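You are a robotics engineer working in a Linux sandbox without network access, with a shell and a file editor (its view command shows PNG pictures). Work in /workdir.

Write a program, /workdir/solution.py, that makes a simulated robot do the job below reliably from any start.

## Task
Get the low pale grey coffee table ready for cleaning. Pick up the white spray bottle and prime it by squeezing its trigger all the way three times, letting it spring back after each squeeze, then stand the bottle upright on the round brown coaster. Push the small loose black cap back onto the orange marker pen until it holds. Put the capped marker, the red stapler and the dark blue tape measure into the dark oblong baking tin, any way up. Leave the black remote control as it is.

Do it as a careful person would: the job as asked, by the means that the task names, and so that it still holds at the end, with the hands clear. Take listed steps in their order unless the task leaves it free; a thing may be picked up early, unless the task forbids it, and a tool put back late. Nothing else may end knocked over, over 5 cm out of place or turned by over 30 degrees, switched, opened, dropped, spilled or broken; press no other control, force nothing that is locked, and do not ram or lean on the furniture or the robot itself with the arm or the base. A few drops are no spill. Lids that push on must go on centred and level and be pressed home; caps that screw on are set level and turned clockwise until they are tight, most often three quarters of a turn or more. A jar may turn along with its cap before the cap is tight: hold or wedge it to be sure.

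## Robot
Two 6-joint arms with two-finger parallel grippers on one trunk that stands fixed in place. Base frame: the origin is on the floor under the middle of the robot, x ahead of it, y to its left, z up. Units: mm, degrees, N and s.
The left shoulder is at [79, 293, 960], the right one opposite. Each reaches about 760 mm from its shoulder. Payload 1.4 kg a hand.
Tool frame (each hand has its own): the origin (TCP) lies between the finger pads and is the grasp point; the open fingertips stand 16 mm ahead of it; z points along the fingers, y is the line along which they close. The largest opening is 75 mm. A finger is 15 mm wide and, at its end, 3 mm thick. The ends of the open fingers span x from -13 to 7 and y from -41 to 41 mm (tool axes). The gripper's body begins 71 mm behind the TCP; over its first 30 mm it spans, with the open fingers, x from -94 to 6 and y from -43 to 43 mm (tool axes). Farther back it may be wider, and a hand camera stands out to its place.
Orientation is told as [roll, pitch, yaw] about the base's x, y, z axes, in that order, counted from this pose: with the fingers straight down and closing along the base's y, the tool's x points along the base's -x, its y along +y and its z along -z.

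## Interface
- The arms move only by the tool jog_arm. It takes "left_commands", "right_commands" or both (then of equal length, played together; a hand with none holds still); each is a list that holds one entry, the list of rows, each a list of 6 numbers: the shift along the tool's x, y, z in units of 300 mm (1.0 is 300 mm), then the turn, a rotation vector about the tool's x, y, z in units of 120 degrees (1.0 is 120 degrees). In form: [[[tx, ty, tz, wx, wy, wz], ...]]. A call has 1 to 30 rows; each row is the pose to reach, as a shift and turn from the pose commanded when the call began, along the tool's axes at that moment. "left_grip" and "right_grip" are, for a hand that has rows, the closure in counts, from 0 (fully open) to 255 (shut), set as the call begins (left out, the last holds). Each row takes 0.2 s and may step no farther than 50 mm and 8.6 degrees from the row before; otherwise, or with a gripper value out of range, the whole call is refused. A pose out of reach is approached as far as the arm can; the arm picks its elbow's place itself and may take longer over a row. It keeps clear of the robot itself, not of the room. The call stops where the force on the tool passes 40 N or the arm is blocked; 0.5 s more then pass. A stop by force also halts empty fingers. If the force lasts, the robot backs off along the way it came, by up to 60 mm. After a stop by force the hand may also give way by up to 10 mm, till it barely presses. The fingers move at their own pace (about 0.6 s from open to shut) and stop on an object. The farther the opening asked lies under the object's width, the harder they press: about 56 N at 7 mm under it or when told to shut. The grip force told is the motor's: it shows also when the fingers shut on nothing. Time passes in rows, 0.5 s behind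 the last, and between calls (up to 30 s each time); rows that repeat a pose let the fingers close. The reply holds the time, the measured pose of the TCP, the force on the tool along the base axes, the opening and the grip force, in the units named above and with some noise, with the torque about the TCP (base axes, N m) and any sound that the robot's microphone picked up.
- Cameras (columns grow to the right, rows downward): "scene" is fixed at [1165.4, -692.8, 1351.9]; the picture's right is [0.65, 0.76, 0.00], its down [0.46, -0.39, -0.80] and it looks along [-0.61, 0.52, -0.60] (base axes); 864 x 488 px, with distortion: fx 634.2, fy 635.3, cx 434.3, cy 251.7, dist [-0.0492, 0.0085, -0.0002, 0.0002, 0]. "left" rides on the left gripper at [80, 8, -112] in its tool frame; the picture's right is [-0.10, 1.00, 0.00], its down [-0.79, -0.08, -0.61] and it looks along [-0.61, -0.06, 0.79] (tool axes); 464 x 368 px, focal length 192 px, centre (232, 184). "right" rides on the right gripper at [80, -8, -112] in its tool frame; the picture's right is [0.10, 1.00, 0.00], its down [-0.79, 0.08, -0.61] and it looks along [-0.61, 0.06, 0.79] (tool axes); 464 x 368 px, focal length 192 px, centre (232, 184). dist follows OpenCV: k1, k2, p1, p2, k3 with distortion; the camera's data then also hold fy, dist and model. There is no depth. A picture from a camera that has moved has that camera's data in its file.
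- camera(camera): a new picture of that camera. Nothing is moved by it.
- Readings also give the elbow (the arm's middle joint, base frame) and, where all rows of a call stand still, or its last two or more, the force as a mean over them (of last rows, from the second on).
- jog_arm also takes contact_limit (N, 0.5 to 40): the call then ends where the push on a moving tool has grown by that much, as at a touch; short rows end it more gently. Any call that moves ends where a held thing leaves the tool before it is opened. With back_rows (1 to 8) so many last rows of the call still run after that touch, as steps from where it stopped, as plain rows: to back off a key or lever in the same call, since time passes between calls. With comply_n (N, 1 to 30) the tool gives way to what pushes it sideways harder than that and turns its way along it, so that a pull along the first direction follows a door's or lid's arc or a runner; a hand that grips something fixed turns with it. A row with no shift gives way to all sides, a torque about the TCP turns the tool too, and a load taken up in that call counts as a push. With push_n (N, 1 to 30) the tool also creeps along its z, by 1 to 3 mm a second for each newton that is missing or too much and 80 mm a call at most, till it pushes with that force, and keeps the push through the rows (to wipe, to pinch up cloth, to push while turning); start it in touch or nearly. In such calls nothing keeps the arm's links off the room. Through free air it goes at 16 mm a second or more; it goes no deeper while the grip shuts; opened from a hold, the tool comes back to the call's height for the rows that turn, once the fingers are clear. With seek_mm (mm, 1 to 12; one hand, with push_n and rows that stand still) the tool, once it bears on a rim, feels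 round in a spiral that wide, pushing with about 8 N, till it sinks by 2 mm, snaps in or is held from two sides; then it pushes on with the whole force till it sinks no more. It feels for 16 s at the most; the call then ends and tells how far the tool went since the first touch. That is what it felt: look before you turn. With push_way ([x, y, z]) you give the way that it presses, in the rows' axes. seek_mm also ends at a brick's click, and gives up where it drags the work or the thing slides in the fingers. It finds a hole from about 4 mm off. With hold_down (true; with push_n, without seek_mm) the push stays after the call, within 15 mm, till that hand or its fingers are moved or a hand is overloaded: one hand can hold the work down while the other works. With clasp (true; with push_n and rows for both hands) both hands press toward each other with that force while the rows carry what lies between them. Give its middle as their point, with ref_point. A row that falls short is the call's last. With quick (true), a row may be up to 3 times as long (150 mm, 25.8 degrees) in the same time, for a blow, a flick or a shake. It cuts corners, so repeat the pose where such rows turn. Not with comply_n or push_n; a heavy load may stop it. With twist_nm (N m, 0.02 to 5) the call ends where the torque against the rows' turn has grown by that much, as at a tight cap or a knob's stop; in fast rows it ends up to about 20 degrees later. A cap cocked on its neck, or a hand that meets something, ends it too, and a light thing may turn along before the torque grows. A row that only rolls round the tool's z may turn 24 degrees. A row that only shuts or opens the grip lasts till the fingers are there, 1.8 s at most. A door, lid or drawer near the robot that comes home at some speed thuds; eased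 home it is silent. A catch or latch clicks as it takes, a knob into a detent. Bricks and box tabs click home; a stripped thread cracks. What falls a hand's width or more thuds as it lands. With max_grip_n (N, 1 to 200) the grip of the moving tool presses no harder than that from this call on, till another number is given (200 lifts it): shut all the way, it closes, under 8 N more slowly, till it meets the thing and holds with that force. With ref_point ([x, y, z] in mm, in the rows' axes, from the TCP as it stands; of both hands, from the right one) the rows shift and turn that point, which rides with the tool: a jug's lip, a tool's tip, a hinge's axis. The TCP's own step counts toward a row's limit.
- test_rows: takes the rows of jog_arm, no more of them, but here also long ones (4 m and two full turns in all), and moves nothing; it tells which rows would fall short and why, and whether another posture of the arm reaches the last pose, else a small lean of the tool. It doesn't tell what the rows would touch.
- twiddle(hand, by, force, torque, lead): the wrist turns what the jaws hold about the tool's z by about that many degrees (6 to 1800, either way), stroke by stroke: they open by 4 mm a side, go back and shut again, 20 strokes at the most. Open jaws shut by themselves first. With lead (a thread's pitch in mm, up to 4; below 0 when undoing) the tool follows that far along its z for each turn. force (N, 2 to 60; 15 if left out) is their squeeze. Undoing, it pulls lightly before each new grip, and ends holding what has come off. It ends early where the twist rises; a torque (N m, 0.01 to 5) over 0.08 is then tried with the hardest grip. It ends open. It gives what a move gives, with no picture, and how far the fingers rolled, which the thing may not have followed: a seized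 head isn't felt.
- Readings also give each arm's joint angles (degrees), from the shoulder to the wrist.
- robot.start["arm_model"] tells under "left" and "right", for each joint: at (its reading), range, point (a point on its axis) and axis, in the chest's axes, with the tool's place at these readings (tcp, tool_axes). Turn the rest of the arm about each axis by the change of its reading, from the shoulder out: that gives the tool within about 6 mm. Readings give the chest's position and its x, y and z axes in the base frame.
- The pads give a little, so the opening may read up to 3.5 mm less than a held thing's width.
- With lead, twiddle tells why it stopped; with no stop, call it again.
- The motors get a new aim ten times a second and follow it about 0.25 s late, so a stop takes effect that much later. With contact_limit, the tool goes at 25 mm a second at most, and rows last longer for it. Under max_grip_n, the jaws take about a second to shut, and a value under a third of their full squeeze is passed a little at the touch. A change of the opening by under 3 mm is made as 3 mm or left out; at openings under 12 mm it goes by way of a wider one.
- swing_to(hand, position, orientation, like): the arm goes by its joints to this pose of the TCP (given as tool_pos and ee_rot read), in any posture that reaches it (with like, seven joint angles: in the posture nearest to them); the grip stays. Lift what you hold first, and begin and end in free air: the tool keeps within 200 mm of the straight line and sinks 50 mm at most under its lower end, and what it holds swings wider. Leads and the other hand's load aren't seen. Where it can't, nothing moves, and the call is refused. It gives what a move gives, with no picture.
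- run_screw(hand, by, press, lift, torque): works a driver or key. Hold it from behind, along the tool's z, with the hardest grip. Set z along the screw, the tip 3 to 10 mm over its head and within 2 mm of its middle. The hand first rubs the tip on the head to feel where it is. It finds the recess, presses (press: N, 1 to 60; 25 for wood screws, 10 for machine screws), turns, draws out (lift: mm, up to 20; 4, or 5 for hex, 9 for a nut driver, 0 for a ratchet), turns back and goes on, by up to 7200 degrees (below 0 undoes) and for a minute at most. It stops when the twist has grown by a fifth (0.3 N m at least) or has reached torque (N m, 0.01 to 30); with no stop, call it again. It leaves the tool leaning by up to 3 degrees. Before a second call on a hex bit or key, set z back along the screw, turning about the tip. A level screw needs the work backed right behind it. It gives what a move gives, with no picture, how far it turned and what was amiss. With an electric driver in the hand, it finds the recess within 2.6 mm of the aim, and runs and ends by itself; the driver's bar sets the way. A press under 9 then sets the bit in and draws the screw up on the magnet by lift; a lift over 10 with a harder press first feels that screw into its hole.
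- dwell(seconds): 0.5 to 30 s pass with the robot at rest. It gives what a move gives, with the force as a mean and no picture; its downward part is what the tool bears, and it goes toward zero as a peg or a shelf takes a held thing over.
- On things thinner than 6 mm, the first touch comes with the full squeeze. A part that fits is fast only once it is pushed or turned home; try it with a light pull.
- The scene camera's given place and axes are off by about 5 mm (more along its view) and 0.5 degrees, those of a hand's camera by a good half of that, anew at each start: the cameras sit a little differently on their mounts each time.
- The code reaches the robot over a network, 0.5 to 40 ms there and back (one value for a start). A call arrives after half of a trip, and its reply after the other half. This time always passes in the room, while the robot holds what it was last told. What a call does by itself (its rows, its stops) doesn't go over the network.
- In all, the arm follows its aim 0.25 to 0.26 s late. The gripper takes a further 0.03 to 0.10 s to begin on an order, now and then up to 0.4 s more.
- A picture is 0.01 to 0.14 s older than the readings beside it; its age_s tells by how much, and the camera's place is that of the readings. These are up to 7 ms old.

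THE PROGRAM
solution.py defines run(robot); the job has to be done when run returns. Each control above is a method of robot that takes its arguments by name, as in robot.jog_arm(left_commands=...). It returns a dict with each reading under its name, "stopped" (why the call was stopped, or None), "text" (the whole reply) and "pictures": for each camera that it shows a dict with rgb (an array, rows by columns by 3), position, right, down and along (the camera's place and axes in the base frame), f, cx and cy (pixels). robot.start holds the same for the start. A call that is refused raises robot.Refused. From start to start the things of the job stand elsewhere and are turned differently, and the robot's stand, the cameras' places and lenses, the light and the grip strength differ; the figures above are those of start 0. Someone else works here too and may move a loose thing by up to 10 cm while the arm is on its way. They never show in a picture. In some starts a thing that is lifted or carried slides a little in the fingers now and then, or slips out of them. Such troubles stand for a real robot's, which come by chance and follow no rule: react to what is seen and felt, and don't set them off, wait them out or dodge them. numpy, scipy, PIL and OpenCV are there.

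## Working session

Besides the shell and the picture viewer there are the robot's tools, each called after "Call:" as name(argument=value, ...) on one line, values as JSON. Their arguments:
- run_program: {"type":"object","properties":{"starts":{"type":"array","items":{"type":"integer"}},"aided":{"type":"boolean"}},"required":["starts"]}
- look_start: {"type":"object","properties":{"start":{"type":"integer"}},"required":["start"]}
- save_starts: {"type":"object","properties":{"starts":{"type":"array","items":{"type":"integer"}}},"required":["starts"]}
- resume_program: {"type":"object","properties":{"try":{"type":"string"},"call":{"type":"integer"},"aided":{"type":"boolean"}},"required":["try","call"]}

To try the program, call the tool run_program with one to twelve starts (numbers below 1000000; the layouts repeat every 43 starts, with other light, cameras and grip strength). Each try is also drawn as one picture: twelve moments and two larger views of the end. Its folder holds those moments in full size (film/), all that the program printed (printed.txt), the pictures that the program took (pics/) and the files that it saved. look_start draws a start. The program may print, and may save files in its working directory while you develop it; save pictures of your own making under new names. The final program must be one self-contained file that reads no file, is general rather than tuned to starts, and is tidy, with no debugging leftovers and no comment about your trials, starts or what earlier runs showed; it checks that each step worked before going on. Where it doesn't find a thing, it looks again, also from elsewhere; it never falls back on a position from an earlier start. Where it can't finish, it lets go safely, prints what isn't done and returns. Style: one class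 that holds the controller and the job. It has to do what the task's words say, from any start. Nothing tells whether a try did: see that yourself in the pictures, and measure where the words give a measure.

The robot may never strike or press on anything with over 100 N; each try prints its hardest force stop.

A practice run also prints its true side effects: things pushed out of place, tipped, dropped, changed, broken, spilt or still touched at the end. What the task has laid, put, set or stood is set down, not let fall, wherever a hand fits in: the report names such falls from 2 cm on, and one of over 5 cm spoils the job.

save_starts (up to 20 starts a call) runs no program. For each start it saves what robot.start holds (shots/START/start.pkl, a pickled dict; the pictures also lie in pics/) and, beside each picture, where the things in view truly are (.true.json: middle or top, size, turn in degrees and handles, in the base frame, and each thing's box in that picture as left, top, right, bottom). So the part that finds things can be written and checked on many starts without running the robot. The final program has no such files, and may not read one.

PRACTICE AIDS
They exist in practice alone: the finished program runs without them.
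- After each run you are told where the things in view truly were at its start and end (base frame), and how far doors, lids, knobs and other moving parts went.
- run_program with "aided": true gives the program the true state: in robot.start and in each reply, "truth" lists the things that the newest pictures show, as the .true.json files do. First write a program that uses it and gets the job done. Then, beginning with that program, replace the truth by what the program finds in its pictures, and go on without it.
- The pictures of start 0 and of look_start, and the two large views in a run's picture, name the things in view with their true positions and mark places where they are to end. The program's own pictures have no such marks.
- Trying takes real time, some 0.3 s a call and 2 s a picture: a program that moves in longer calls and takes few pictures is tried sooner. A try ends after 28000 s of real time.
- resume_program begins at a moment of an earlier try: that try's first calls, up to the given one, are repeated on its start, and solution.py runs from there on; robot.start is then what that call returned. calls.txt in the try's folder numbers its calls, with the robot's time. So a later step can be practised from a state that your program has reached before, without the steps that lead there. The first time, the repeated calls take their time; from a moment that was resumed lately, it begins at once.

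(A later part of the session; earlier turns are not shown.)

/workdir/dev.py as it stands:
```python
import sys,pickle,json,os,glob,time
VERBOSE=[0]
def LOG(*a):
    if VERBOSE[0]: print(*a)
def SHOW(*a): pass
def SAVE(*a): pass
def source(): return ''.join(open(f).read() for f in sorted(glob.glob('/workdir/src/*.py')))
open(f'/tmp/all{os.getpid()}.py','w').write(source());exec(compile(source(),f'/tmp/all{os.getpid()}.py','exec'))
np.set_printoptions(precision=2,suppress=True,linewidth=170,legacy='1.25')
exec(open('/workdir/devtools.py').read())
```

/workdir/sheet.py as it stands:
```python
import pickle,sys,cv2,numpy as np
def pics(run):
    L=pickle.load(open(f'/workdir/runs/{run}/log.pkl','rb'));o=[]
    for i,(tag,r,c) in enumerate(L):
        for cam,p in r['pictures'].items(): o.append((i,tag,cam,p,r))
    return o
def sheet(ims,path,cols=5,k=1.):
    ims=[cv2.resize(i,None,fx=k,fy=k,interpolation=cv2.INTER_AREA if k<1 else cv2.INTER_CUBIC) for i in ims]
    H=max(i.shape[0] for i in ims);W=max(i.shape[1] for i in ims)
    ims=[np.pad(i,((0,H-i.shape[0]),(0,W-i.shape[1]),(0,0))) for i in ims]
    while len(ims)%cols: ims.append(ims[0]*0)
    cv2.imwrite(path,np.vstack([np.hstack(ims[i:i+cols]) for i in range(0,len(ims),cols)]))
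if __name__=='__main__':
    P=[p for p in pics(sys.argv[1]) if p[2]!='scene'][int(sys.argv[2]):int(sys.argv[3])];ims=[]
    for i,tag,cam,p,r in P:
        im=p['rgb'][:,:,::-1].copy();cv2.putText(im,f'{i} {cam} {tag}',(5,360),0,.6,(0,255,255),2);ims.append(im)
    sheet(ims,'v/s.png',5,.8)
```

```bash
cd /workdir; cat src/f_*
```

```text
    # Moving the arms.

    def readings_for(self, hand, poses):
        """The joint readings at which a tool is truly at one or many poses."""
        return joints_for(hand, inverse(self.trunk()) @ poses) - self.bias(hand)

    def solve(self, hand, pose, excess=0):
        """The joint readings for a pose; None if it is out of reach."""
        joints = self.readings_for(hand, pose)
        return joints if np.all((LOWEST - excess <= joints) & (joints <= HIGHEST + excess)) else None

    def solids(self, name, pose=None):
        pose = self.pose(name) if pose is None else pose
        return placed(pose, TIN_WALLS if name == "tin" else SHAPES[name])

    def obstacles(self, *without):
        """The trunk, and the arms and things but for those named and what they hold."""
        parts = list(TRUNK)
        for hand in SIDE.keys() - without:
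            parts += arm_shape(self.links(hand), self.opening(hand))
        for name, thing in self.things.items():
            if name not in without and thing.holder not in without:
                parts += self.solids(name)
        for name, pose in self.packed.items():
            parts += self.solids(name, self.pose("tin") @ pose)
        return parts

    def load(self, hand):
        """The parts that a hand carries, in its own axes."""
        return [part for name, thing in self.things.items() if thing.holder == hand
                for part in self.solids(name, thing.pose)]

    def room(self, hand, joints, opening, obstacles, load=(), credit=8):
        """How far an arm and its load stay from the obstacles and the table.

        Fingers and load may go down to the table; they count as higher by a credit.
        """
        links = self.links(hand, joints)
        arm, load = arm_shape(links, opening)[1:], placed(links[6], load)
        heights = np.array([part.points[:, 2].min() - TABLE for part in arm + load])
        heights[len(arm) - 6:] += credit
        return min(gap(arm + load, obstacles), heights.min())

    def leeway(self, aims):
        """How far apart the robot's controller takes the arms to be at commanded joints."""
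        shapes = {hand: arm_shape(link_poses(hand, aims[hand] if hand in aims else self.aim(hand)),
                                  self.opening(hand)) for hand in SIDE}
        return min(gap(*shapes.values()), *(gap(shapes[hand][1:], TRUNK) for hand in aims))

    def aim(self, hand):
        return joints_for(hand, self.arms[hand].command)

    def send(self, commands, **options):
        """Plays lists of commanded poses, one for each moving hand; returns any stop."""
        rows = {}
        for hand, poses in commands.items():
            back = inverse(self.arms[hand].command)
            twists = np.array([to_twist(back @ pose) for pose in poses])
            rows[hand + "_commands"] = [np.c_[twists[:, 3:] / 300, twists[:, :3] / 120].tolist()]
        if max(np.abs(row).max() for row in rows.values()) > 0.03:
            verdict = self.robot.test_rows(**rows)["text"]
            if "would fall short" in verdict:
                LOG(verdict[:600])  #DEV
                raise RuntimeError("the arm can't follow its path")
        self.note(self.robot.jog_arm(**rows, **options))
        stopped = self.reply["stopped"] or ("out of reach" in self.reply["text"] and "out of reach")
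        for hand, poses in commands.items():
            arm = self.arms[hand]
            arm.command = tool_reading(self.reply, hand) if stopped else poses[-1]
            arm.adrift = arm.adrift or bool(stopped)
        if stopped: LOG('STOP', stopped, [l for l in self.reply['text'].split('\n') if 'reach' in l])  #DEV
        self.check_holds()
        return stopped

    def drive(self, hand, path, pace, **options):
        """Takes an arm along a path of joint readings, pace mm a row; returns any stop.

        The command leads the path by the joints' friction, by the load and by
        the sag that was left after the last move.
        """
        arm, aims = self.arms[hand], []
        middle = carry(self.things[arm.held].pose, 80 * Z * (arm.held == "bottle")) if arm.held else 0 * Z
        for before, joints in zip(path, path[1:]):
            arm.way = np.where(abs(joints - before) > 0.08, np.sign(joints - before), arm.way)
            links = self.links(hand, joints)
            weight = WEIGHTS.get(arm.held, 0) * Z
            bearing = yielding(links, carry(links[6], middle), weight)
            aims.append(joints + arm.sag + bearing + FRICTION * arm.way)
        poses = paced([arm.command] + [tool_at(hand, aim) for aim in aims], pace)
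        poses.append(poses[-1])
        turned = sum(angle for _, angle in map(apart, poses, poses[1:]))
        for chunk in np.array_split(poses, int(max(len(poses) / 30.5, turned / 130)) + 1):
            stopped = self.send({hand: chunk}, **options)
            if stopped:
                arm.way = np.zeros(6)
                return stopped
        print(json.dumps([hand,arm.held,*[x.tolist() for x in (path[0],path[-1],aims[-1],self.joints(hand),arm.way,yielding(links, carry(links[6], middle), Z))],self.reply['t']]),file=open('drive.txt','a'))  #DEV
        arm.sag = np.clip(arm.sag + path[-1] - self.joints(hand), -MOST_SAG, MOST_SAG)
        return None

    def line(self, hand, goal, pace=20, **options):
        """Takes a tool straight to a pose; returns any stop."""
        path = [self.solve(hand, pose, 3) for pose in between(self.tool(hand), goal, 10)]
        if any(joints is None for joints in path):
            raise RuntimeError("a pose is out of reach")
        return self.drive(hand, [self.joints(hand)] + path, pace, **options)

    def glide(self, hand, goal, pace=20, within=np.inf):
        """Takes a tool straight through free air, and corrects it till it is near enough."""
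        for _ in range(4):
            stopped = self.line(hand, goal, pace)
            distance, angle = apart(self.tool(hand), goal)
            LOG('glide', hand, round(distance,1), round(angle,1))  #DEV
            if stopped or (distance < within and angle < within / 2):
                break
        if stopped or distance > within + 4 + WEIGHTS.get(self.arms[hand].held, 0):
            raise RuntimeError("the arm met something")

    def relax(self, hand):
        """Commands an arm to where it is, so that it neither bears nor presses."""
        arm = self.arms[hand]
        arm.sag = arm.way = np.zeros(6)
        self.send({hand: paced([arm.command, tool_at(hand, self.joints(hand))], 15)[-30:]})

    def route(self, hand, goal, margin):
        """A path of joint readings that keeps a margin from everything, or None.

        Near its ends the path may be as close to things as the ends are.
        """
        start, obstacles, load = self.joints(hand), self.obstacles(hand), self.load(hand)
        level = self.arms[hand].held == "bottle" and all(
            (self.links(hand, joints)[6] @ self.things["bottle"].pose)[2, 2] > 0.95 for joints in (start, goal))

        def room(joints):
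            if level and not self.stays_level(hand, joints):
                return -99
            return min(self.room(hand, joints, self.opening(hand), obstacles, load),
                       self.leeway({hand: joints}) + 15)

        ends = [(joints, room(joints)) for joints in (start, goal)]

        def spare(joints):
            return room(joints) - min(
                margin, *(free - 4 + margin / 160 * travel(end, joints) for end, free in ends))

        @functools.cache
        def is_free(i, j):
            a, b, along = stops[i], stops[j], 10
            while along < travel(a, b):
                free = spare(a + (b - a) * along / travel(a, b))
                if free < 0:
                    return False
                along += 8 + free
            return True

        stops = [self.solve(hand, pose) for end in (start, goal) for way in (40, 90, 160)
                 for tool in [self.links(hand, end)[6]]
                 for pose in (shift(z=way) @ tool, tool @ shift(z=-way))]
        for centre in [start, goal, (start + goal) / 2, parked(hand)] * 9:
            stops.append(np.clip(centre + self.random.normal([0, -15, 5, 0, 0, 0], 18), LOWEST, HIGHEST))
        stops = [self.levelled(hand, stop) if level else stop for stop in stops if stop is not None]
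        stops = [start, goal] + [stop for stop in stops if stop is not None and spare(stop) > 0]
        queue, reached = [(0, (0,))], set()
        while queue:
            cost, way = heapq.heappop(queue)
            if way[-1] in reached or (way[1:] and not is_free(*way[-2:])):
                continue
            if way[-1] == 1:
                return [start] + [joints for i, j in zip(way, way[1:]) for joints in np.linspace(
                    stops[i], stops[j], int(travel(stops[i], stops[j]) / 15) + 2)[1:]]
            reached.add(way[-1])
            here = stops[way[-1]]
            for i, stop in enumerate(stops):
                detour = travel(here, stop) + travel(stop, goal) - travel(here, goal)
                heapq.heappush(queue, (cost + detour + 25 * (i != 1), (*way, i)))
        return None

    def stays_level(self, hand, joints):
        """Whether a hand at these joint readings leans much as it does now."""
        return self.links(hand, joints)[6][2, :3] @ self.tool(hand)[2, :3] > np.cos(20 * RAD)

    def levelled(self, hand, joints):
        """Joint readings near given ones at which the held thing is upright."""
        pose, grip = self.links(hand, joints)[6], self.hold(hand).pose
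        thing = pose @ inverse(grip)
        upright = turn(Z, heading(thing[:2, 0])) @ grip
        return self.solve(hand, shift(*pose[:3, 3] - upright[:3, 3]) @ upright)

    def move(self, hand, goal):
        """Takes an arm through free air to a pose, or to given joint readings."""
        arm = self.arms[hand]
        goal = self.solve(hand, goal, 2) if goal.ndim == 2 else goal
        if goal is None:
            raise RuntimeError("a pose is out of reach")
        if arm.adrift and self.room(hand, self.joints(hand), self.opening(hand),
                                    self.obstacles(hand), self.load(hand)) > 20:
            self.anchor(hand)
        path = self.route(hand, goal, 28) or self.route(hand, goal, 20) or self.route(hand, goal, 10)
        if not path:
            raise RuntimeError("no free path")
        if self.drive(hand, path, 28 if arm.held else 42):
            raise RuntimeError("the arm met something")

    def anchor(self, hand):
        """Makes the robot's commanded pose, vague after a stop, the one on record."""
        arm = self.arms[hand]
        angles = Rotation.from_matrix((arm.command @ FINGERS_DOWN)[:3, :3]).as_euler("xyz", degrees=True)
        try:
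            self.note(self.robot.swing_to(
                hand=hand, position=arm.command[:3, 3].tolist(), orientation=angles.tolist(),
                like=list(self.reply[hand + "_joint angles"])))
            arm.adrift = False
        except self.robot.Refused as refusal:
            LOG('anchor refused', refusal)  #DEV
            arm.adrift = True

    def park(self, hand):
        if travel(self.joints(hand), parked(hand)) > 60:
            self.move(hand, parked(hand))

    def outlying(self, places):
        """How far places (x, y) are outside the part of the table where the things were found."""
        return np.maximum((places @ self.field[:, :2].T + self.field[:, 2]).max(axis=1), 0)

    def make_way(self, hand, goal, margin=60):
        """Takes an arm out of the other's way to given joint readings. A load stays over the table."""
        if not self.arms[hand].held or goal is None:
            return self.park(hand)
        other, tool, load = OTHER[hand], self.tool(hand), self.load(hand)
        obstacles = self.obstacles(hand)
        swept = [part for joints in np.linspace(self.joints(other), goal, 4)
                 for part in arm_shape(self.links(other, joints), 75)]
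        places = box(range(280, 560, 40), range(-480, 481, 40), (TABLE + 110, TABLE + 190, TABLE + 290))
        poses = np.array([shift(*place - tool[:3, 3]) @ spun(tool, spin)
                          for place in places for spin in (-60, -30, 0, 30, 60)])
        postures = self.readings_for(hand, poses)
        costs = strain(postures) + self.outlying(poses[:, :2, 3]) / 30

        def judge(joints):
            parts = arm_shape(self.links(hand, joints), 14) + placed(self.links(hand, joints)[6], load)
            free = gap(parts, swept, margin) >= margin and self.room(hand, joints, 14, obstacles, load) > 35
            return 0 if free else np.inf

        cost, joints = cheapest([(cost + travel(self.joints(hand), joints) / 300, joints)
                                 for cost, joints in zip(costs, postures) if cost < np.inf], judge, 1000, 1)[:2]
        return self.move(hand, joints if cost < np.inf else parked(hand))

    def set_grip(self, hand, opening, **options):
        counts = int(np.clip(round(255 * (1 - opening / 75)), 0, 255))
        self.send({hand: [self.arms[hand].command] * 2}, **{hand + "_grip": counts}, **options)

    def wait(self, seconds):
        self.note(self.robot.dwell(seconds=seconds))
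        self.check_holds()

    def check_holds(self):
        """Raises if a thing has left the fingers; it is then sought under the hand."""
        for hand, arm in self.arms.items():
            if arm.held and self.opening(hand) < arm.width - 5:
                name = arm.held
                self.let_go(hand, 60)
                self.things[name].lost = True
                raise RuntimeError(f"the {name} slipped from the fingers")

    def let_go(self, hand, doubt):
        """Notes that what a hand held now rests on the table."""
        arm = self.arms[hand]
        pose = settled(arm.held, self.pose(arm.held))
        if arm.held == "bottle" and np.linalg.norm((pose - self.pose("coaster"))[:2, 3]) < 30:
            pose = shift(z=6) @ pose
        self.register(arm.held, pose, on_table(pose, doubt, doubt))
        arm.held, arm.sag = None, np.zeros(6)

    # Looking.

    def picture(self, camera):
        return make_view(camera, self.robot.camera(camera=camera)["pictures"][camera])

    def look(self, camera):
        """Takes a picture and returns the names of the things seen in it."""
        view = self.picture(camera)
        seen = self.study(view)
        SHOW(self, view)  #DEV
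        return seen

    def survey(self):
        """Looks over the table with all cameras, to find the things and the robot's errors."""
        for hand in SIDE:
            self.anchor(hand)
            self.set_grip(hand, 75)
            self.glide(hand, shift(z=max(10, 830 - self.tool(hand)[2, 3])) @ self.tool(hand), 40)
            self.park(hand)
        shots = [(self.reply, self.picture("scene"))]
        for hand, side in SIDE.items():
            for x, y, yaw, tilt, roll in SURVEY:
                self.move(hand, aimed((x, y * side, 820), yaw * side, tilt, roll * side))
                shots.append((self.reply, self.picture(hand)))
            self.park(hand)
        SAVE('shots', shots)  #DEV
        self.digest(shots)
        places = [self.pose(name)[:2, 3] for name in self.things]
        if len(places) < 4:
            raise RuntimeError("too few things show on the table")
        self.field = ConvexHull(places).equations

    def digest(self, shots):
        """Goes over the survey's pictures three times, each time from better guesses."""
        now = self.reply
        for wanted in (PLAIN_THINGS, PLAIN_THINGS, ()):
            if not wanted:
                for name in PLAIN_THINGS + FAINT_THINGS:
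                    self.elect(name, shots)
            self.spread += 0.1 * self.prior
            for name, thing in self.things.items():
                self.register(name, thing.pose, on_table(thing.pose, 6, 3))
            for reply, view in shots:
                self.note(reply)
                if view.camera in SIDE:
                    self.match_fingers(view)
                self.study(view, 0)
                for name in wanted:
                    if name not in self.things:
                        self.seek(view, name, np.inf)
                if not wanted: SHOW(self, view)  #DEV
            LOG('sightings', {n: t.sightings for n, t in self.things.items()})  #DEV
            if wanted:
                self.things = {name: thing for name, thing in self.things.items() if thing.sightings > 1}
        self.note(now)

    def elect(self, name, shots):
        """Of the poses that single pictures suggest for a thing, takes the one that all support best."""
        poses, views = [self.things.pop(name).pose] if name in self.things else [], []
        for self.reply, view in shots:
            eye, clear = self.eye(view.camera), self.clear_view(view, name)
            views.append((view, inverse(eye), clear))
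            score, pose = search(view, eye, name, RESTS[name][:1], clear, 0, np.inf)
            if score > 0.62 and all(np.max(apart(pose, known)) > 8 for known in poses):
                poses.append(pose)

        def support(pose):
            spread = on_table(pose, 3.5, 2) + np.diag([0.5, 0.5, 0.5, 2, 2, 2])
            fits = [(view, back, clear, fit_shape(view, SHAPES[name], back @ pose, spread, clear, name))
                    for view, back, clear in views]
            return sum(fit.shown * (likeness(view, name, back @ pose, fit, clear) - 0.6)
                       for view, back, clear, fit in fits if fit and fit.shown > 0.4)

        votes = [support(pose) for pose in poses]
        LOG('elect', name, [(round(v,2), *p[:2,3].round(), round(heading(p[:2,0]+p[:2,2]))) for v,p in zip(votes,poses)])  #DEV
        if max(votes, default=0) > 0.2:
            pose = poses[np.argmax(votes)]
            self.register(name, pose, on_table(pose, 6, 3))

    def viewpoints(self, hand, name):
        """Tool poses to look for a thing from: first on its last place, then on all the table."""
        poses = [aimed((x, y * SIDE[hand], 820), yaw * SIDE[hand], tilt, roll * SIDE[hand])
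                 for x, y, yaw, tilt, roll in SURVEY]
        if name in self.things:
            place = self.pose(name)[:3, 3]
            yaw = heading(place - arm_base(hand))
            near = [aimed(place, yaw + swing, tilt) @ shift(x=-50, z=-back)
                    for swing in (0, 35, -35) for back, tilt in ((170, 10), (200, 35), (330, 25))]
            near = [pose for pose in near if np.isfinite(strain(self.readings_for(hand, pose))) and self.room(
                hand, self.readings_for(hand, pose), 75, self.obstacles(hand)) > 45 and (
                name != "bottle" or pose[2, 3] > TABLE + 300)]
            poses = near[::2][:3] + poses
        return poses

    def find(self, name):
        """Looks for a thing that isn't where it was, from more and more places."""
        def shows(camera):
            view = self.picture(camera)
            found = name in self.study(view) or self.seek(view, name, np.inf)
            SHOW(self, view, 'find ' + name)  #DEV
            return found

        if name in self.things:
            self.wait(1.5)
        self.withdraw()
        place = self.pose(name)[:3, 3] if name in self.things else np.zeros(3)
        for hand in sorted(SIDE, key=lambda hand: np.linalg.norm(place - arm_base(hand))):
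            if not self.arms[hand].held:
                self.set_grip(hand, 75)
                for pose in self.viewpoints(hand, name):
                    self.make_way(OTHER[hand], self.solve(hand, pose))
                    self.move(hand, pose)
                    if shows(hand):
                        return
                self.park(hand)
                if shows("scene"):
                    return
        raise RuntimeError(f"the {name} can't be found")

    def locate(self, *names):
        """Finds those of the named things whose place isn't known."""
        for name in names:
            if name not in self.things or self.things[name].lost:
                self.find(name)
```

```bash
cd /workdir; cat src/g_* src/h_*
```

```text
    # Planning. A purpose is a function that tells what it costs to do a step with
    # a hand and a grip, after checking so many ways of doing it against the
    # obstacles (with 0, by reach alone). What can't be done costs infinitely much.

    def reach(self, hand, poses):
        """What it costs an arm to work at each of some poses, and to draw back or rise from it."""
        poses = np.reshape(poses, (-1, 4, 4))
        return sum(strain(self.readings_for(hand, near)) for near in (
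            poses, poses @ shift(z=-STAND_OFF), shift(z=25) @ poses)) * 0.7

    def crowding(self, hand, pose, opening, obstacles, load=()):
        """What it costs to work at a pose as near to the obstacles as it is."""
        room = self.room(hand, self.readings_for(hand, pose), opening, obstacles, load, 16)
        if room > 0:
            back = self.readings_for(hand, pose @ shift(z=-STAND_OFF))
            room = min(room, self.room(hand, back, opening, obstacles, (), 16))
        return 4 * ramp(room, 16, 0) ** 2 if room > 0 else np.inf

    def taker(self, name, rest, purpose):
        """A function that finds the best way (cost, hand, grip) to take a thing at a pose."""
        obstacles, known = self.obstacles(name, *SIDE), {}

        def serves(hand, grip, most):
            key = hand, grip.pose.tobytes(), most
            if key not in known:
                known[key] = purpose(hand, grip, most)
            return known[key]

        def best(pose, most=400):
            def judge(hand, grip):
                swept = [] if np.allclose(grip.pose, grip.entry) else self.solids(name, inverse(grip.pose))
                cost = self.crowding(hand, pose @ grip.entry, grip.opening, obstacles, swept)
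                return cost + serves(hand, grip, 20) - serves(hand, grip, 0) if cost < np.inf else cost

            return cheapest([(cost + grip.cost + serves(hand, grip, 0), hand, grip)
                             for hand, arm in self.arms.items() if arm.held in (None, name)
                             for cost, grip in zip(self.reach(hand, pose @ entries), grips(name, rest))
                             if cost < np.inf], judge, most)

        entries = np.reshape([grip.entry for grip in grips(name, rest)], (-1, 4, 4))
        return best

    def lays(self, hand, grip, name, costs, poses, most, *onto):
        """The cheapest of some poses to lay a thing at: the cost and the pose."""
        costs = costs + self.reach(hand, poses @ grip.pose)
        obstacles = most and self.obstacles(name, *SIDE, *onto)
        load = most and self.solids(name, inverse(grip.pose))
        return cheapest(zip(costs, poses), lambda pose: self.crowding(
            hand, pose @ grip.pose, grip.width + RELEASE, obstacles, load), most, most // 5 + 1)[:2]

    def spots(self, name):
        """Free places on the table, among the things that were first found there."""
        others = self.obstacles(name, *SIDE)
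        grid = box(np.arange(200, 720, 30), np.arange(-480, 481, 30), (0,))
        grid = grid[self.outlying(grid[:, :2]) < 10]
        poses = [shift(*place) @ turn(Z, yaw) @ RESTS[name][0]
                 for place in grid for yaw in range(0, 1 if name == "cap" else 360, 20)]
        poses = [poses[i] for i in self.random.permutation(len(poses))[:1200]]
        return np.array([pose for pose in poses if gap(self.solids(name, pose), others, 25) >= 25])

    def waypoint(self, hand, name, purpose):
        """Where to lay a held thing so that a hand can take it for a purpose, or
        failing that, well within reach."""
        grip, here = self.hold(hand), self.pose(name)[:2, 3]
        taker, spots = self.taker(name, 0, purpose), self.spots(name)
        costs = self.reach(hand, spots @ grip.pose) + np.linalg.norm(spots[:, :2, 3] - here, axis=1) / 200
        costs = [cost + taker(pose, 0)[0] if cost < np.inf else cost for cost, pose in zip(costs, spots)]
        cost, pose = cheapest(zip(costs, spots), lambda pose: (
            taker(pose, 20)[0] + self.lays(hand, grip, name, 0, pose[None], 1)[0]), 100)[:2]
        if cost == np.inf:
            costs = np.linalg.norm(spots[:, :2, 3] - MIDDLE, axis=1) / 40
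            cost, pose = self.lays(hand, grip, name, costs, spots, 60)
        if cost == np.inf:
            raise RuntimeError(f"no free place for the {name}")
        return pose

    # Taking and laying down.

    def hold(self, hand):
        """The grip that a hand has on its load."""
        arm = self.arms[hand]
        return Grip(inverse(self.things[arm.held].pose), None, arm.width, 0, 0)

    def loosen(self, name):
        """Allows for a thing's having moved on the table, or slid in the fingers."""
        thing = self.things[name]
        if thing.holder:
            rates = lever(np.eye(4), thing.pose)
            self.register(name, thing.pose, rates * SLIDING**2 @ rates.T, thing.holder)
        else:
            self.register(name, settled(name, thing.pose), on_table(settled(name, thing.pose), 10, 5))

    def confirm(self, camera, name):
        """Looks at a thing; raises unless it and its neighbours are about where they were."""
        before = {other: self.pose(other) for other, thing in self.things.items() if not thing.lost}
        if name not in self.look(camera) or any(self.things[other].lost for other in before):
            self.look("scene")
        if self.things[name].lost:
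            raise RuntimeError(f"the {name} was not where it had been")
        for other, pose in before.items():
            distance, angle = apart(pose, self.pose(other))
            near = apart(self.pose(name), self.pose(other))[0] < 250
            if (distance > 25 and near) or (other == name and angle > 15):
                self.wait(2.5)
                self.look(camera)
                raise RuntimeError(f"the {other} has been moved")

    def check_way(self, hand, pose, opening, *without):
        """Raises if something has got in the way of a tool at a pose."""
        joints = self.solve(hand, pose, 3)
        if joints is None or self.room(hand, joints, opening, self.obstacles(hand, *without),
                                       self.load(hand), 16) < -2.5:
            raise RuntimeError("the hand has no room")

    def check_load(self, hand):
        """Looks how a thing now sits in a hand."""
        self.loosen(self.arms[hand].held)
        self.look("scene")
        self.look(hand)

    def take(self, name, hand, grip):
        self.make_way(OTHER[hand], self.solve(hand, self.pose(name) @ grip.entry))
        self.set_grip(hand, grip.opening)
        self.move(hand, self.pose(name) @ grip.entry @ shift(z=-STAND_OFF))
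        self.loosen(name)
        for back, pace, within in ((38, 12, 3), (18, 8, 1.8)):
            self.confirm(hand, name)
            self.check_way(hand, self.pose(name) @ grip.entry, grip.opening, name)
            self.glide(hand, self.pose(name) @ grip.entry @ shift(z=-back), pace, within)
        self.line(hand, self.pose(name) @ grip.entry, 5)
        held = inverse(self.tool(hand)) @ self.pose(name) @ grip.entry @ inverse(grip.pose)
        LOG('take', name, hand, 'off', to_twist(held @ grip.pose), 'grip', to_twist(grip.pose).round())  #DEV
        if apart(held, inverse(grip.pose))[0] > 7:
            raise RuntimeError(f"the fingers didn't get round the {name}")
        self.things[name].handled = True
        self.set_grip(hand, 0)
        LOG('width', self.opening(hand), grip.width, self.reply[hand+'_grip_force'])  #DEV
        if abs(self.opening(hand) + 1 - grip.width) > 5:
            self.set_grip(hand, grip.opening)
            raise RuntimeError(f"the fingers missed the {name}")
        held = shift(y=-held[1, 3]) @ held
        self.register(name, held, np.zeros((6, 6)), hand)
        self.loosen(name)
        self.arms[hand].held, self.arms[hand].width = name, self.opening(hand)
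        self.glide(hand, shift(z=25) @ self.tool(hand), 8, 10)
        self.look(hand)

    def lay(self, hand, target, base=None):
        """Sets a held thing down at a pose, which is given in the axes of a base if there is one."""
        arm, name = self.arms[hand], self.arms[hand].held

        def above(height):
            frame = self.pose(base) if base else np.eye(4)
            return shift(z=height) @ frame @ target @ inverse(self.things[name].pose)

        self.make_way(OTHER[hand], self.solve(hand, above(0)))
        self.move(hand, above(85 if base == "tin" else 25))
        before = above(0)
        self.check_load(hand)
        if (base and self.things[base].lost) or apart(before, above(0))[0] > 25:
            raise RuntimeError(f"the {base or name} has moved")
        self.check_way(hand, above(0), arm.width + RELEASE, "coaster" if base == "coaster" else name)
        self.glide(hand, above(12), 10, 3)
        self.line(hand, above(-4), 4)
        LOG('lay', name, hand, 'off', to_twist(inverse(above(0)) @ self.tool(hand)))  #DEV
        if self.tool(hand)[2, 3] > above(18)[2, 3]:
            raise RuntimeError(f"the {name} met something on its way down")
        self.relax(hand)
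        self.let_go(hand, 6)
        self.set_grip(hand, arm.width + RELEASE)
        self.glide(hand, self.tool(hand) @ shift(z=-STAND_OFF), 12)

    def ready(self, name, purpose):
        """Shifts a thing on the table till a hand can take it for a purpose; returns hand and grip."""
        for _ in range(4):
            holder = self.things[name].holder
            if holder:
                self.lay(holder, self.waypoint(holder, name, purpose))
                self.look(holder)
            pose = self.pose(name)
            rest = way_of_resting(name, pose)
            cost, *choice = self.taker(name, rest, purpose)(pose)
            LOG('ready', name, round(cost,2))  #DEV
            if cost < np.inf:
                return choice
            cost, *choice = self.taker(name, rest, lambda *_: 0)(pose)
            if cost == np.inf:
                break
            self.take(name, *choice)
        raise RuntimeError(f"no way to get hold of the {name}")

    def serves(self, name, purpose):
        """Whether a thing is held in a way that serves a purpose."""
        holder = self.things[name].holder
        return holder and purpose(holder, self.hold(holder), 60) < np.inf

    def fetch(self, name, purpose):
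        """Gets a thing into a hand in a way that serves a purpose; returns the hand."""
        if not self.serves(name, purpose):
            self.take(name, *self.ready(name, purpose))
        return self.things[name].holder
    # The bottle: one hand holds its head, the other pinches trigger and collar.

    def on_coaster(self, hand, grip, most):
        """The cost and the pose of standing the bottle on the coaster."""
        return self.lays(hand, grip, "bottle", 0, self.pose("coaster") @ shift(z=6) @ YAWS, most, "coaster")

    def plan_squeeze(self, hand):
        """Where to hold the bottle, and the other hand's pose in the bottle's axes."""
        other, grip = OTHER[hand], self.hold(hand)
        obstacles, here = self.obstacles("bottle", *SIDE), self.pose("bottle")[:3, 3]
        poses = np.concatenate([shift(*place) @ YAWS for place in box(
            range(330, 640, 30), range(-180, 181, 30), (TABLE + 50, TABLE + 105))])
        costs = self.reach(hand, poses @ grip.pose) + np.linalg.norm((poses[:, :3, 3] - here) * [1, 1, 3], axis=1) / 300

        def crowding(pose, pinch):
            links = self.links(hand, self.readings_for(hand, pose @ grip.pose))
            if gap(self.solids("bottle", pose), obstacles) < 25:
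                return np.inf
            if min(self.leeway({hand: self.readings_for(hand, pose @ grip.pose),
                                other: self.readings_for(other, pose @ pinch @ shift(z=-back))})
                   for back in (0, STAND_OFF)) < 8:
                return np.inf
            return (self.crowding(hand, pose @ grip.pose, grip.width, obstacles)
                    + self.crowding(other, pose @ pinch, 75, obstacles + arm_shape(links, grip.width)))

        cost, pose, pinch = cheapest(
            [(cost, pose, pinch) for pinch in PINCHES
             for cost, pose in zip(costs + self.reach(other, poses @ pinch), poses) if cost < np.inf],
            crowding, 600)
        LOG('squeeze plan', round(cost,2), pose is not None and pose[:3,3])  #DEV
        if cost == np.inf:
            raise RuntimeError("no place to work the trigger")
        return pose, pinch

    def prime_bottle(self):
        if self.squeezes >= 3:
            return
        self.locate("bottle", "coaster")
        hand = self.fetch("bottle", lambda hand, grip, most: (
            self.on_coaster(hand, grip, most)[0] if grip.pose[2, 3] > 235 else np.inf))
        other, (pose, pinch) = OTHER[hand], self.plan_squeeze(hand)
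        self.park(other)
        self.set_grip(other, 75)
        self.move(hand, pose @ self.hold(hand).pose)
        self.loosen("bottle")
        self.look("scene")
        self.move(other, self.pose("bottle") @ pinch @ shift(z=-STAND_OFF))
        for back in (35, 0):
            self.confirm(other, "bottle")
            self.glide(other, self.pose("bottle") @ pinch @ shift(z=-back), 8, 2)
        self.look(other)  #DEV
        while self.squeezes < 3:
            self.set_grip(other, 0)
            self.wait(0.6)
            closed = self.opening(other)
            LOG('squeezed', closed)  #DEV
            self.look(other)  #DEV
            self.set_grip(other, 75)
            self.wait(0.8)
            if abs(closed - SQUEEZED) > 5:
                raise RuntimeError("the trigger didn't go all the way")
            self.squeezes += 1
        self.glide(other, self.tool(other) @ shift(z=-STAND_OFF), 12)

    def bottle_stands(self):
        """Whether the bottle stands free, upright and on the middle of the coaster."""
        x, y = (inverse(self.pose("coaster")) @ self.pose("bottle"))[:2, 3]
        return not self.things["bottle"].holder and np.hypot(x, y) < 18 and self.pose("bottle")[2, 2] > 0.99

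    def stand_bottle(self):
        self.locate("bottle", "coaster")
        if not self.bottle_stands():
            hand = self.fetch("bottle", lambda *way: self.on_coaster(*way)[0])
            self.park(OTHER[hand])
            self.check_load(hand)
            cost, pose = self.on_coaster(hand, self.hold(hand), 60)
            if cost == np.inf:
                raise RuntimeError("the coaster is out of reach")
            self.lay(hand, inverse(self.pose("coaster")) @ pose, "coaster")
            self.confirm(hand, "bottle")
        if not self.bottle_stands():
            raise RuntimeError("the bottle isn't on the coaster")
```

```bash
cd /workdir; cat src/i_* src/j_* src/k_*; cat hooks.py build.py ed.py; cat t_job.py
```

```text
    # The pen: one hand holds its butt, the other the cap, and they meet in the air.

    def fetch_pen_and_cap(self):
        """Gets the two into different hands; returns the pen's hand and the cap's."""
        def by(name, wanted):
            return lambda hand, grip, most: (
                0 if hand == wanted and (name == "cap" or grip.pose[2, 3] < -30) else np.inf)

        def cost(name, hand):
            holder, pose = self.things[name].holder, self.pose(name)
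            if holder:
                return min(by(name, hand)(holder, self.hold(holder), 0), 25)
            direct = self.taker(name, way_of_resting(name, pose), by(name, hand))(pose)[0]
            return min(direct, 15 if name == "cap" else 10)

        self.locate("pen", "cap")
        hand = min(SIDE, key=lambda hand: cost("pen", hand) + cost("cap", OTHER[hand]))
        purposes = {"pen": by("pen", hand), "cap": by("cap", OTHER[hand])}
        for name, purpose in purposes.items():
            if not self.serves(name, purpose):
                self.ready(name, purpose)
        for name, purpose in purposes.items():
            self.fetch(name, purpose)
        return hand, OTHER[hand]

    def plan_mating(self, hand, other):
        """The joint readings of both arms with the cap home, where they can press it hard."""
        frames = np.tile(np.eye(4), (6000, 1, 1))
        frames[:, :3, :3] = Rotation.random(len(frames), self.random).as_matrix()
        frames[:, :3, 3] = self.random.uniform([270, -200, 580], [540, 200, 820], (len(frames), 3))
        spins, obstacles = turn(Z, range(0, 360, 15)), self.obstacles(*SIDE)

        def postures(hand, middle, sign):
            """For each frame at the cap's mouth: a cost; joints there, drawn back, and their give."""
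            where = np.repeat(frames, len(spins), axis=0)
            joints, drawn = (self.readings_for(hand, (
                frames[:, None] @ spins @ shift(z=middle - sign * back) @ self.hold(hand).pose
            ).reshape(-1, 4, 4)) for back in (0, 60 * (sign < 0)))
            give = yielding(link_poses(hand, joints), where[:, :3, 3], sign * where[:, :3, 2])
            costs = (strain(joints) + strain(drawn) + strain(joints + MOST_PUSH * give)
                     + 0.3 * RAD * (give**2 * STIFFNESS).sum(axis=1) + (joints[:, 4] / 70) ** 4)
            costs = np.where(np.isfinite(costs), costs, np.inf).reshape(len(frames), -1)
            picks = costs.argmin(axis=1) + len(spins) * np.arange(len(frames))
            return costs.min(axis=1), np.stack([joints, drawn, give], axis=1)[picks]

        def judge(*sides):
            sides = dict(zip((hand, other), sides))
            if any(self.room(hand, joints, 14, obstacles, self.load(hand)) < 30
                   for hand, side in sides.items() for joints in side[:2]):
                return np.inf
            for force in range(0, MOST_PUSH + 1, 2):
                if self.leeway({hand: side[0] + force * side[2] for hand, side in sides.items()}) < 8:
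                    return np.inf if force < 18 else (MOST_PUSH + 2 - force) / 3
            return 0

        pen_costs, pen_sides = postures(hand, -MOUTH, 1)
        cap_costs, cap_sides = postures(other, 15.5, -1)
        costs = pen_costs + cap_costs + self.outlying(frames[:, :2, 3]) / 40 + frames[:, 2, 3] / 300
        cost, pen_side, cap_side = cheapest(zip(costs, pen_sides, cap_sides), judge, 500, 30)
        LOG('mating plan', round(cost,2), pen_side is not None and (pen_side[0], cap_side[0]))  #DEV
        if cost == np.inf:
            raise RuntimeError("no place to cap the pen")
        return pen_side[0], cap_side[0]

    def seating(self):
        """How far the cap's mouth is to the side of its home on the pen, and short of it."""
        x, y, z = carry(inverse(self.pose("pen")) @ self.pose("cap"), -15.5 * Z)
        return np.hypot(x, y), z - MOUTH

    def in_line(self, short, tool):
        """The pose nearest to a given one at which the cap's tool holds it in line with the pen."""
        pen, held = self.pose("pen"), self.things["cap"].pose
        spin = heading((inverse(pen) @ tool @ held)[:2, 0])
        return pen @ shift(z=MOUTH + 15.5 + short) @ turn(Z, spin) @ inverse(held)

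    def line_up(self, hand, other):
        """Brings the cap's mouth just in front of the nib."""
        pen_joints, cap_joints = self.plan_mating(hand, other)
        self.make_way(other, pen_joints, 130)
        self.move(hand, pen_joints)
        self.check_load(hand)
        self.move(other, self.in_line(60, self.links(other, cap_joints)[6]))
        self.check_load(other)
        for short in (36, 26, 25, 24, 24, 24):
            self.loosen("pen")
            self.loosen("cap")
            for camera in ("scene", hand):
                self.look(camera)
            if "pen" not in self.look(other):
                raise RuntimeError("the pen doesn't show in front of the cap")
            aside, away = self.seating()
            LOG('line up', round(aside,1), round(away,1))  #DEV
            if aside < 1.6 and away < 28:
                break
            self.line(other, self.in_line(short, self.tool(other)), 5)

    def press_home(self, hand, other):
        """Slides the cap over the nib and presses ever harder; returns whether it then holds."""
        for short in (19, 13, 6):
            self.line(other, self.in_line(short, self.tool(other)), 3)
            LOG('slide', np.round(self.seating(),1))  #DEV
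        pen = self.pose("pen")
        rest = {hand: self.aim(hand),
                other: self.readings_for(other, self.in_line(0, self.tool(other))) + self.arms[other].sag}

        def bear(forces):
            """Commands the joints as far beyond home as they give under each force (pen's axes)."""
            return self.send({arm: [tool_at(arm, rest[arm] + yielding(
                self.links(arm), carry(pen, MOUTH * Z), sign * pen[:3, :3] @ force))
                for force in forces] for arm, sign in ((hand, 1), (other, -1))})

        push, stirs = 3, np.arange(29) * 0.8
        bear(np.outer([0, 1, 2, push], Z))
        for size in (0.8, 1.6, 2.5):
            LOG('seat', np.round(self.seating(),1))  #DEV
            if not 6 < self.seating()[1] < 15:
                break
            swell = size * np.sin(np.linspace(0, np.pi, len(stirs)))
            bear(np.c_[swell * np.cos(stirs), swell * np.sin(stirs), 0 * swell + 2])
        entered = self.seating()[0] < 5 and self.seating()[1] <= 6
        try:
            while entered and push < MOST_PUSH and "snap" not in self.reply["text"]:
                entered = not bear(np.outer([push + 1, push + 2, push + 3], Z))
                push += 3
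                LOG('push', push, np.round(self.seating(),1))  #DEV
        except RuntimeError as trouble:
            print("The push ends early:", trouble)
        bear(np.outer(np.linspace(push, 0, push // 2 + 2), Z))
        if not entered:
            return False
        slack = self.seating()[1]
        bear(np.outer([-1, -2, -3, -3], Z))
        LOG('pull', round(slack,1), np.round(self.seating(),1))  #DEV
        holds = self.seating()[1] < slack + 6
        bear(np.outer([-2, -1, 0], Z))
        return holds

    def cap_pen(self):
        if "marker" in self.things:
            return
        hand, other = self.fetch_pen_and_cap()
        self.line_up(hand, other)
        if not self.press_home(hand, other):
            raise RuntimeError("the cap doesn't hold")
        self.register("marker", self.things["pen"].pose, np.zeros((6, 6)), hand)
        del self.things["pen"], self.things["cap"]
        self.arms[hand].held, self.arms[other].held = "marker", None
        self.set_grip(other, 36)
        self.glide(other, self.tool(other) @ shift(z=-50), 10)
        self.loosen("marker")
        self.look(other)
    # The tin.

    def in_tin(self, name, corner, hand, grip, most):
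        """The cost and the pose of laying a thing in its slot of the tin."""
        costs, poses = berths(name, corner)
        return self.lays(hand, grip, name, costs, self.pose("tin") @ poses, most)

    def choose_corner(self):
        """The mirror image of the slots that the hands serve best."""
        def cost(name, corner):
            def purpose(*way):
                return self.in_tin(name, corner, *way)[0]

            easiest = min(grip.cost + purpose(hand, grip, 0) for hand in SIDE
                          for grip in grips(name, 0) if grip.opening == grip.width + 28)
            if name not in self.things:
                return min(easiest, 30)
            holder = self.things[name].holder
            direct = (purpose(holder, self.hold(holder), 0) if holder
                      else self.taker(name, 0, purpose)(self.pose(name), 0)[0])
            return min(direct, easiest + 3, 30)

        corners = list(itertools.product((1, -1), repeat=2))
        costs = [[cost(name, corner) for name in SLOTS] for corner in corners]
        LOG('corners', np.round(costs,1).tolist())  #DEV
        return corners[np.sum(costs, axis=1).argmin()]

    def stow(self, name):
        if name in self.packed:
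            return
        if name == "marker" and "pen" in self.things:
            raise RuntimeError("the pen has no cap on")
        self.locate("tin", name)
        self.corner = self.corner or self.choose_corner()
        hand = self.fetch(name, lambda *way: self.in_tin(name, self.corner, *way)[0])
        cost, pose = self.in_tin(name, self.corner, hand, self.hold(hand), 60)
        if cost == np.inf:
            raise RuntimeError("the tin is out of reach")
        self.lay(hand, inverse(self.pose("tin")) @ pose, "tin")
        self.look(hand)  #DEV
        self.packed[name] = inverse(self.pose("tin")) @ self.pose(name)
        del self.things[name]


    # The job.

    def withdraw(self):
        """Draws the hands back from whatever they were at."""
        if {arm.held for arm in self.arms.values()} == {"pen", "cap"}:
            hand, (aside, away) = self.things["cap"].holder, self.seating()
            if aside < 30 and away < 50:
                self.line(hand, shift(*(60 - away) * self.pose("pen")[:3, 2]) @ self.tool(hand), 6)
        for hand, arm in sorted(self.arms.items(), key=lambda entry: entry[1].held is not None):
            tool, obstacles, load = self.tool(hand), self.obstacles(hand), self.load(hand)

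            def room(pose):
                joints = self.solve(hand, pose, 3)
                return -np.inf if joints is None else min(
                    20, self.room(hand, joints, self.opening(hand), obstacles, load))

            goal = max([shift(z=way) @ tool if arm.held else tool @ shift(z=-way)
                        for way in (0, 25, 50, 75, 100)], key=room)
            if apart(tool, goal)[0] > 1:
                arm.sag = np.zeros(6)
                self.line(hand, goal, 10)

    def attempt(self, step, tries=ATTEMPTS):
        """Does a step, looking about and starting it anew after any mishap."""
        for mishaps in range(tries):
            for action in [self.withdraw, lambda: self.look("scene")] * (mishaps > 0) + [step]:
                try:
                    action()
                    if action is step:
                        return True
                except (RuntimeError, self.robot.Refused) as trouble:
                    self.troubles.append(str(trouble))
                    LOG('TROUBLE', trouble, [(f.name,f.lineno) for f in traceback.extract_tb(trouble.__traceback__)[1:]])  #DEV
        return False

    def empty_hands(self):
        """Lays whatever the hands still hold on the table."""
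        for hand, arm in self.arms.items():
            if arm.held:
                self.lay(hand, self.waypoint(hand, arm.held, lambda *_: 0))

    def clear_hands(self):
        self.withdraw()
        for hand in SIDE:
            self.park(hand)

    def run(self):
        steps = {"prime the bottle": self.prime_bottle,
                 "stand the bottle on the coaster": self.stand_bottle,
                 "cap the pen": self.cap_pen,
                 "put the marker in the tin": lambda: self.stow("marker"),
                 "put the stapler in the tin": lambda: self.stow("stapler"),
                 "put the tape measure in the tin": lambda: self.stow("tape")}
        undone = list(steps)
        if self.attempt(self.survey):
            for title, step in steps.items():
                CHECK(self, title.split()[0] + title.split()[2])  #DEV
                if self.attempt(step):
                    undone.remove(title)
                else:
                    self.attempt(self.empty_hands)
        self.attempt(self.clear_hands)
        if self.troubles:
            print("Mishaps:", "; ".join(dict.fromkeys(self.troubles)))
        print("Not done: " + "; ".join(undone) if undone else "The job is done.")


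def run(robot):
    Job(robot).run()
import pickle,json,os,sys,time,traceback,copy
_log=[];_n=[0];JOB=[None];_state=[None]
def LOG(*a):
    j=JOB[0]
    with open('log.txt','a') as f: print('%6.1f'%(j.reply['t'] if j else 0),*a,file=f)
def SAVE(n,o):
    pickle.dump([(r,{k:(v.astype(np.uint8) if k=='rgb' else v) for k,v in vars(w).items() if k in('camera',)},w.raw) for r,w in o] if n=='shots' else o,open(n+'.pkl','wb'))
def STATE(j): return copy.deepcopy({k:v for k,v in vars(j).items() if k not in('robot',)}|{'reply':{k:v for k,v in j.reply.items() if k!='pictures'}})
def SHOW(j,view,tag=''):
    _n[0]+=1;os.makedirs('ov',exist_ok=True);cv2.imwrite('ov/%03d.jpg'%_n[0],overlay(j,view,'%d t=%.0f %s %s'%(_n[0],j.reply['t'],view.camera,tag)));LOG('PIC',_n[0],view.camera)
    pickle.dump((_state[0],view.camera,{**view.raw,'rgb':cv2.imencode('.png',view.raw['rgb'])[1]}),open('ov/%03d.pkl'%_n[0],'wb'))
    tr={t['name']:t for t in view.truth or []}
    if tr and any(t.holder for t in j.things.values()): LOG('truth',{m:(tr[m]['centre'],tr[m].get('yaw'),tr[m].get('tilt')) for n,m in NAMES.items() if m in tr and n in j.things and j.things[n].holder})
class Counted:
    def __init__(s,r): s.r=r;s.n=0;s.start=r.start;s.Refused=r.Refused
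    def __getattr__(s,k):
        def f(**a):
            s.n+=1;r=getattr(s.r,k)(**a)
            for l in r['text'].split('\n'):
                if any(w in l for w in('sound','click','thud','microphone','heard')): LOG('SOUND',l)
            return r
        return f
def CHECK(j,name):
    pickle.dump(STATE(j),open(name+'.state','wb'));LOG('CHECKPOINT',name,'call',j.robot.n)
def RESUME(robot,run,name):
    j=Job.__new__(Job);j.__dict__.update(pickle.load(open(f'/workdir/runs/{run}/{name}.state','rb')));j.robot=Counted(robot);JOB[0]=j;return j
def install():
    np.set_printoptions(precision=2,suppress=True,linewidth=200,legacy='1.25')
    init=Job.__init__;study=Job.study
    def init2(s,robot): init(s,Counted(robot));JOB[0]=s
    Job.__init__=init2
    def study2(s,view,*a,**k): _state[0]=STATE(s);return study(s,view,*a,**k)
    Job.study=study2
    def picture(s,camera):
        r=s.robot.camera(camera=camera);v=make_view(camera,r['pictures'][camera]);v.raw=r['pictures'][camera];v.truth=r.get('truth');return v
    Job.picture=picture
import sys,glob,re
src=''.join(open(f).read() for f in sorted(glob.glob('/workdir/src/*.py')))
if len(sys.argv)>1 and sys.argv[1]=='final':
    out=''.join(l for l in src.splitlines(True) if '#DEV' not in l).rstrip()+'\n'
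else:
    out=src+'\n\n'+open('/workdir/devtools.py').read()+open('/workdir/hooks.py').read()+'install()\n'+(open(sys.argv[1]).read() if len(sys.argv)>1 else '')
open('/workdir/solution.py','w').write(out);compile(out,'solution.py','exec');print(len(out.splitlines()),'lines')
def sub(f,a,b):
    f='/workdir/src/'+f;s=open(f).read();assert s.count(a)==1,(f,s.count(a),a);open(f,'w').write(s.replace(a,b))
def cut(f,a,z,b):
    """replace from a up to (not including) z"""
    f='/workdir/src/'+f;s=open(f).read();assert s.count(a)==1,(f,s.count(a),a);i=s.index(a);k=len(s) if z is None else s.index(z,i+1);open(f,'w').write(s[:i]+b+s[k:])
from off import *
import sys,multiprocessing,io,contextlib
spy();G=Job.route.__closure__[0].cell_contents.__globals__
def one(a):
    n,seed=a;L=[];G['LOG']=globals()['LOG']=lambda *a:L.append(a);sys.modules['off'].LOG=G['LOG'];G['CHECK']=lambda *a:0;G['traceback']=__import__('traceback')
    j=world(n);r=np.random.default_rng(seed*100+n)
    j.error[j.slot['trunk']]=r.normal(0,[.3,.8,1.5,8,8,5])
    for h in SIDE: j.error[j.slot[h,'offset']]=r.normal(0,1.8,6);j.arms[h].command=tool_at(h,parked(h));j.arms[h].adrift=False
    j.robot=d=Dry(j);d.w=50;j.reply=dict(j.reply,text='',stopped=None)
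    j.look=lambda c:set(j.things);j.survey=lambda:0
    take,sg=j.take,j.set_grip
    def take2(name,hand,grip): d.w=grip.width;take(name,hand,grip);d.w=50
    def sg2(hand,o): sg(hand,o if o else d.w)
    j.take,j.set_grip=take2,sg2
    def ph(a,b): j.line(b,j.in_line(0,j.tool(b)));return True
    j.press_home=ph
    if PRE: PRE(j,r)
    t=time.time()
    with contextlib.redirect_stdout(io.StringIO()) as o: j.run()
    tk=' '.join(l[1][:3]+l[2][0].upper() for l in L if l[0]=='take');tr=list(dict.fromkeys(str(l[1])+'@'+'>'.join(f for f,_ in l[2][-4:]) for l in L if l[0]=='TROUBLE'))
    np_=[l for l in L if l[0]=='NOPATH'][:1]
    return f"{n:2d} {time.time()-t:3.0f}s {tk} {'' if 'is done' in o.getvalue() else o.getvalue().splitlines()[-1][:90]} {tr[:3] or ''} {np_ or ''}"
PRE=None
if __name__=='__main__':
    os.chdir('/tmp');seed=int(sys.argv[1]);ns=list(map(int,sys.argv[2:])) or range(30)
    with multiprocessing.Pool(2) as p:
        for s in p.imap(one,[(n,seed) for n in ns]): print(s,flush=True)
```

```bash
cd /workdir; cat off.py; cat lg.sh; ls runs | tail -20; nproc; uptime
```

```text
from dev import *
class Fake:
    Refused=KeyError
    def __init__(s,n): s.start=pickle.load(open(f'/workdir/shots/{n}/start.pkl','rb'))
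def setjoints(j,hand,q):
    s=-SIDE[hand];j.reply=dict(j.reply);j.reply[hand+'_joint angles']=[s*q[0],q[1],0,q[2],q[3],s*q[4]+90,s*q[5]]
def world(n):
    j=Job(Fake(n));T=true_poses(n)
    for k,p in T.items(): j.register(k,settled(k,p),on_table(p,1,1))
    for h in SIDE: setjoints(j,h,parked(h))
    j.field=ConvexHull([p[:2,3] for p in T.values()]).equations
    return j
def load(run,n):
    st,cam,raw=pickle.load(open(glob.glob(f'/workdir/runs/{run}*')[0]+'/ov/%03d.pkl'%n,'rb'));raw['rgb']=cv2.imdecode(raw['rgb'],1)
    j=Job.__new__(Job);j.__dict__.update(st);v=make_view(cam,raw);v.raw=raw;return j,v
def shots(run):
    d=glob.glob(f'/workdir/runs/{run}*')[0];S=[]
    for r,c,raw in pickle.load(open(d+'/shots.pkl','rb')):
        v=make_view(c['camera'],raw);v.raw=raw;S.append((r,v))
    n=int(d.split('start')[-1]);return n,Job(Fake(n)),S
from sheet import sheet
class Halt(Exception): pass
class Dry:
    """follows commands exactly; stops at a picture"""
    Refused=KeyError;n=0
    def __init__(s,j): s.j=j
    def test_rows(s,**k): return {'text':''}
    def camera(s,**k): raise Halt
    def dwell(s,**k): return s.j.reply
    def swing_to(s,**k): return s.j.reply
    def jog_arm(s,**k):
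        j=s.j;old=j.reply
        for h in SIDE:
            if h+'_commands' in k:
                r=np.array(k[h+'_commands'][0][-1]);P=j.arms[h].command@from_twist(np.r_[r[3:]*120,r[:3]*300]);setjoints(j,h,joints_for(h,P)-FRICTION*j.arms[h].way)
            if h+'_grip' in k: j.reply=dict(j.reply);j.reply[h+'_width']=max(75*(1-k[h+'_grip']/255),j.arms[h].width if j.arms[h].held else 0)
        new=dict(j.reply,stopped=None,text='');j.reply=old;return new
def dry(run,n):
    if isinstance(n,str): j=Job.__new__(Job);j.__dict__.update(pickle.load(open(glob.glob(f'/workdir/runs/{run}*')[0]+f'/{n}.state','rb')))
    else: j,v=load(run,n);j.study(v)
    j.robot=Dry(j);return j
def explain(j,hand,q):
    L=j.links(hand,q);arm=arm_shape(L,j.opening(hand))[1:]+placed(L[6],j.load(hand))
    o={'trunk':TRUNK,'arm':arm_shape(j.links(OTHER[hand]),j.opening(OTHER[hand]))}|{n:j.solids(n) for n,t in j.things.items() if t.holder!=hand}
    return {k:round(gap(arm,p)) for k,p in o.items() if gap(arm,p)<60},'low',round(lowest(arm)-TABLE),'leeway',round(j.leeway({hand:q}))
def spy():
    old=Job.route
    def route(s,hand,goal,m):
        r=old(s,hand,goal,m)
        if not r and m<15: LOG("NOPATH",hand,s.joints(hand).round(),explain(s,hand,s.joints(hand)),goal.round(),explain(s,hand,goal))
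        return r
    Job.route=route
#!/bin/bash
# lg.sh run [grep pattern]
grep -vE " (match|seek) " /workdir/runs/$1*/log.txt | grep -E "${2:-.}" | cut -c1-${3:-200}
009_start0
010_start0
010_start2
010_start3
010_start5
011_start0
012_start0
013_start0
014_start0
015_start0
015_start2
016_start0
017_start0
018_start0
019_start0
020_start0
021_start0
021_start1
021_start2
021_start4
2
 16:37:18 up 13:01,  0 users,  load average: 0.10, 0.51, 0.30
```

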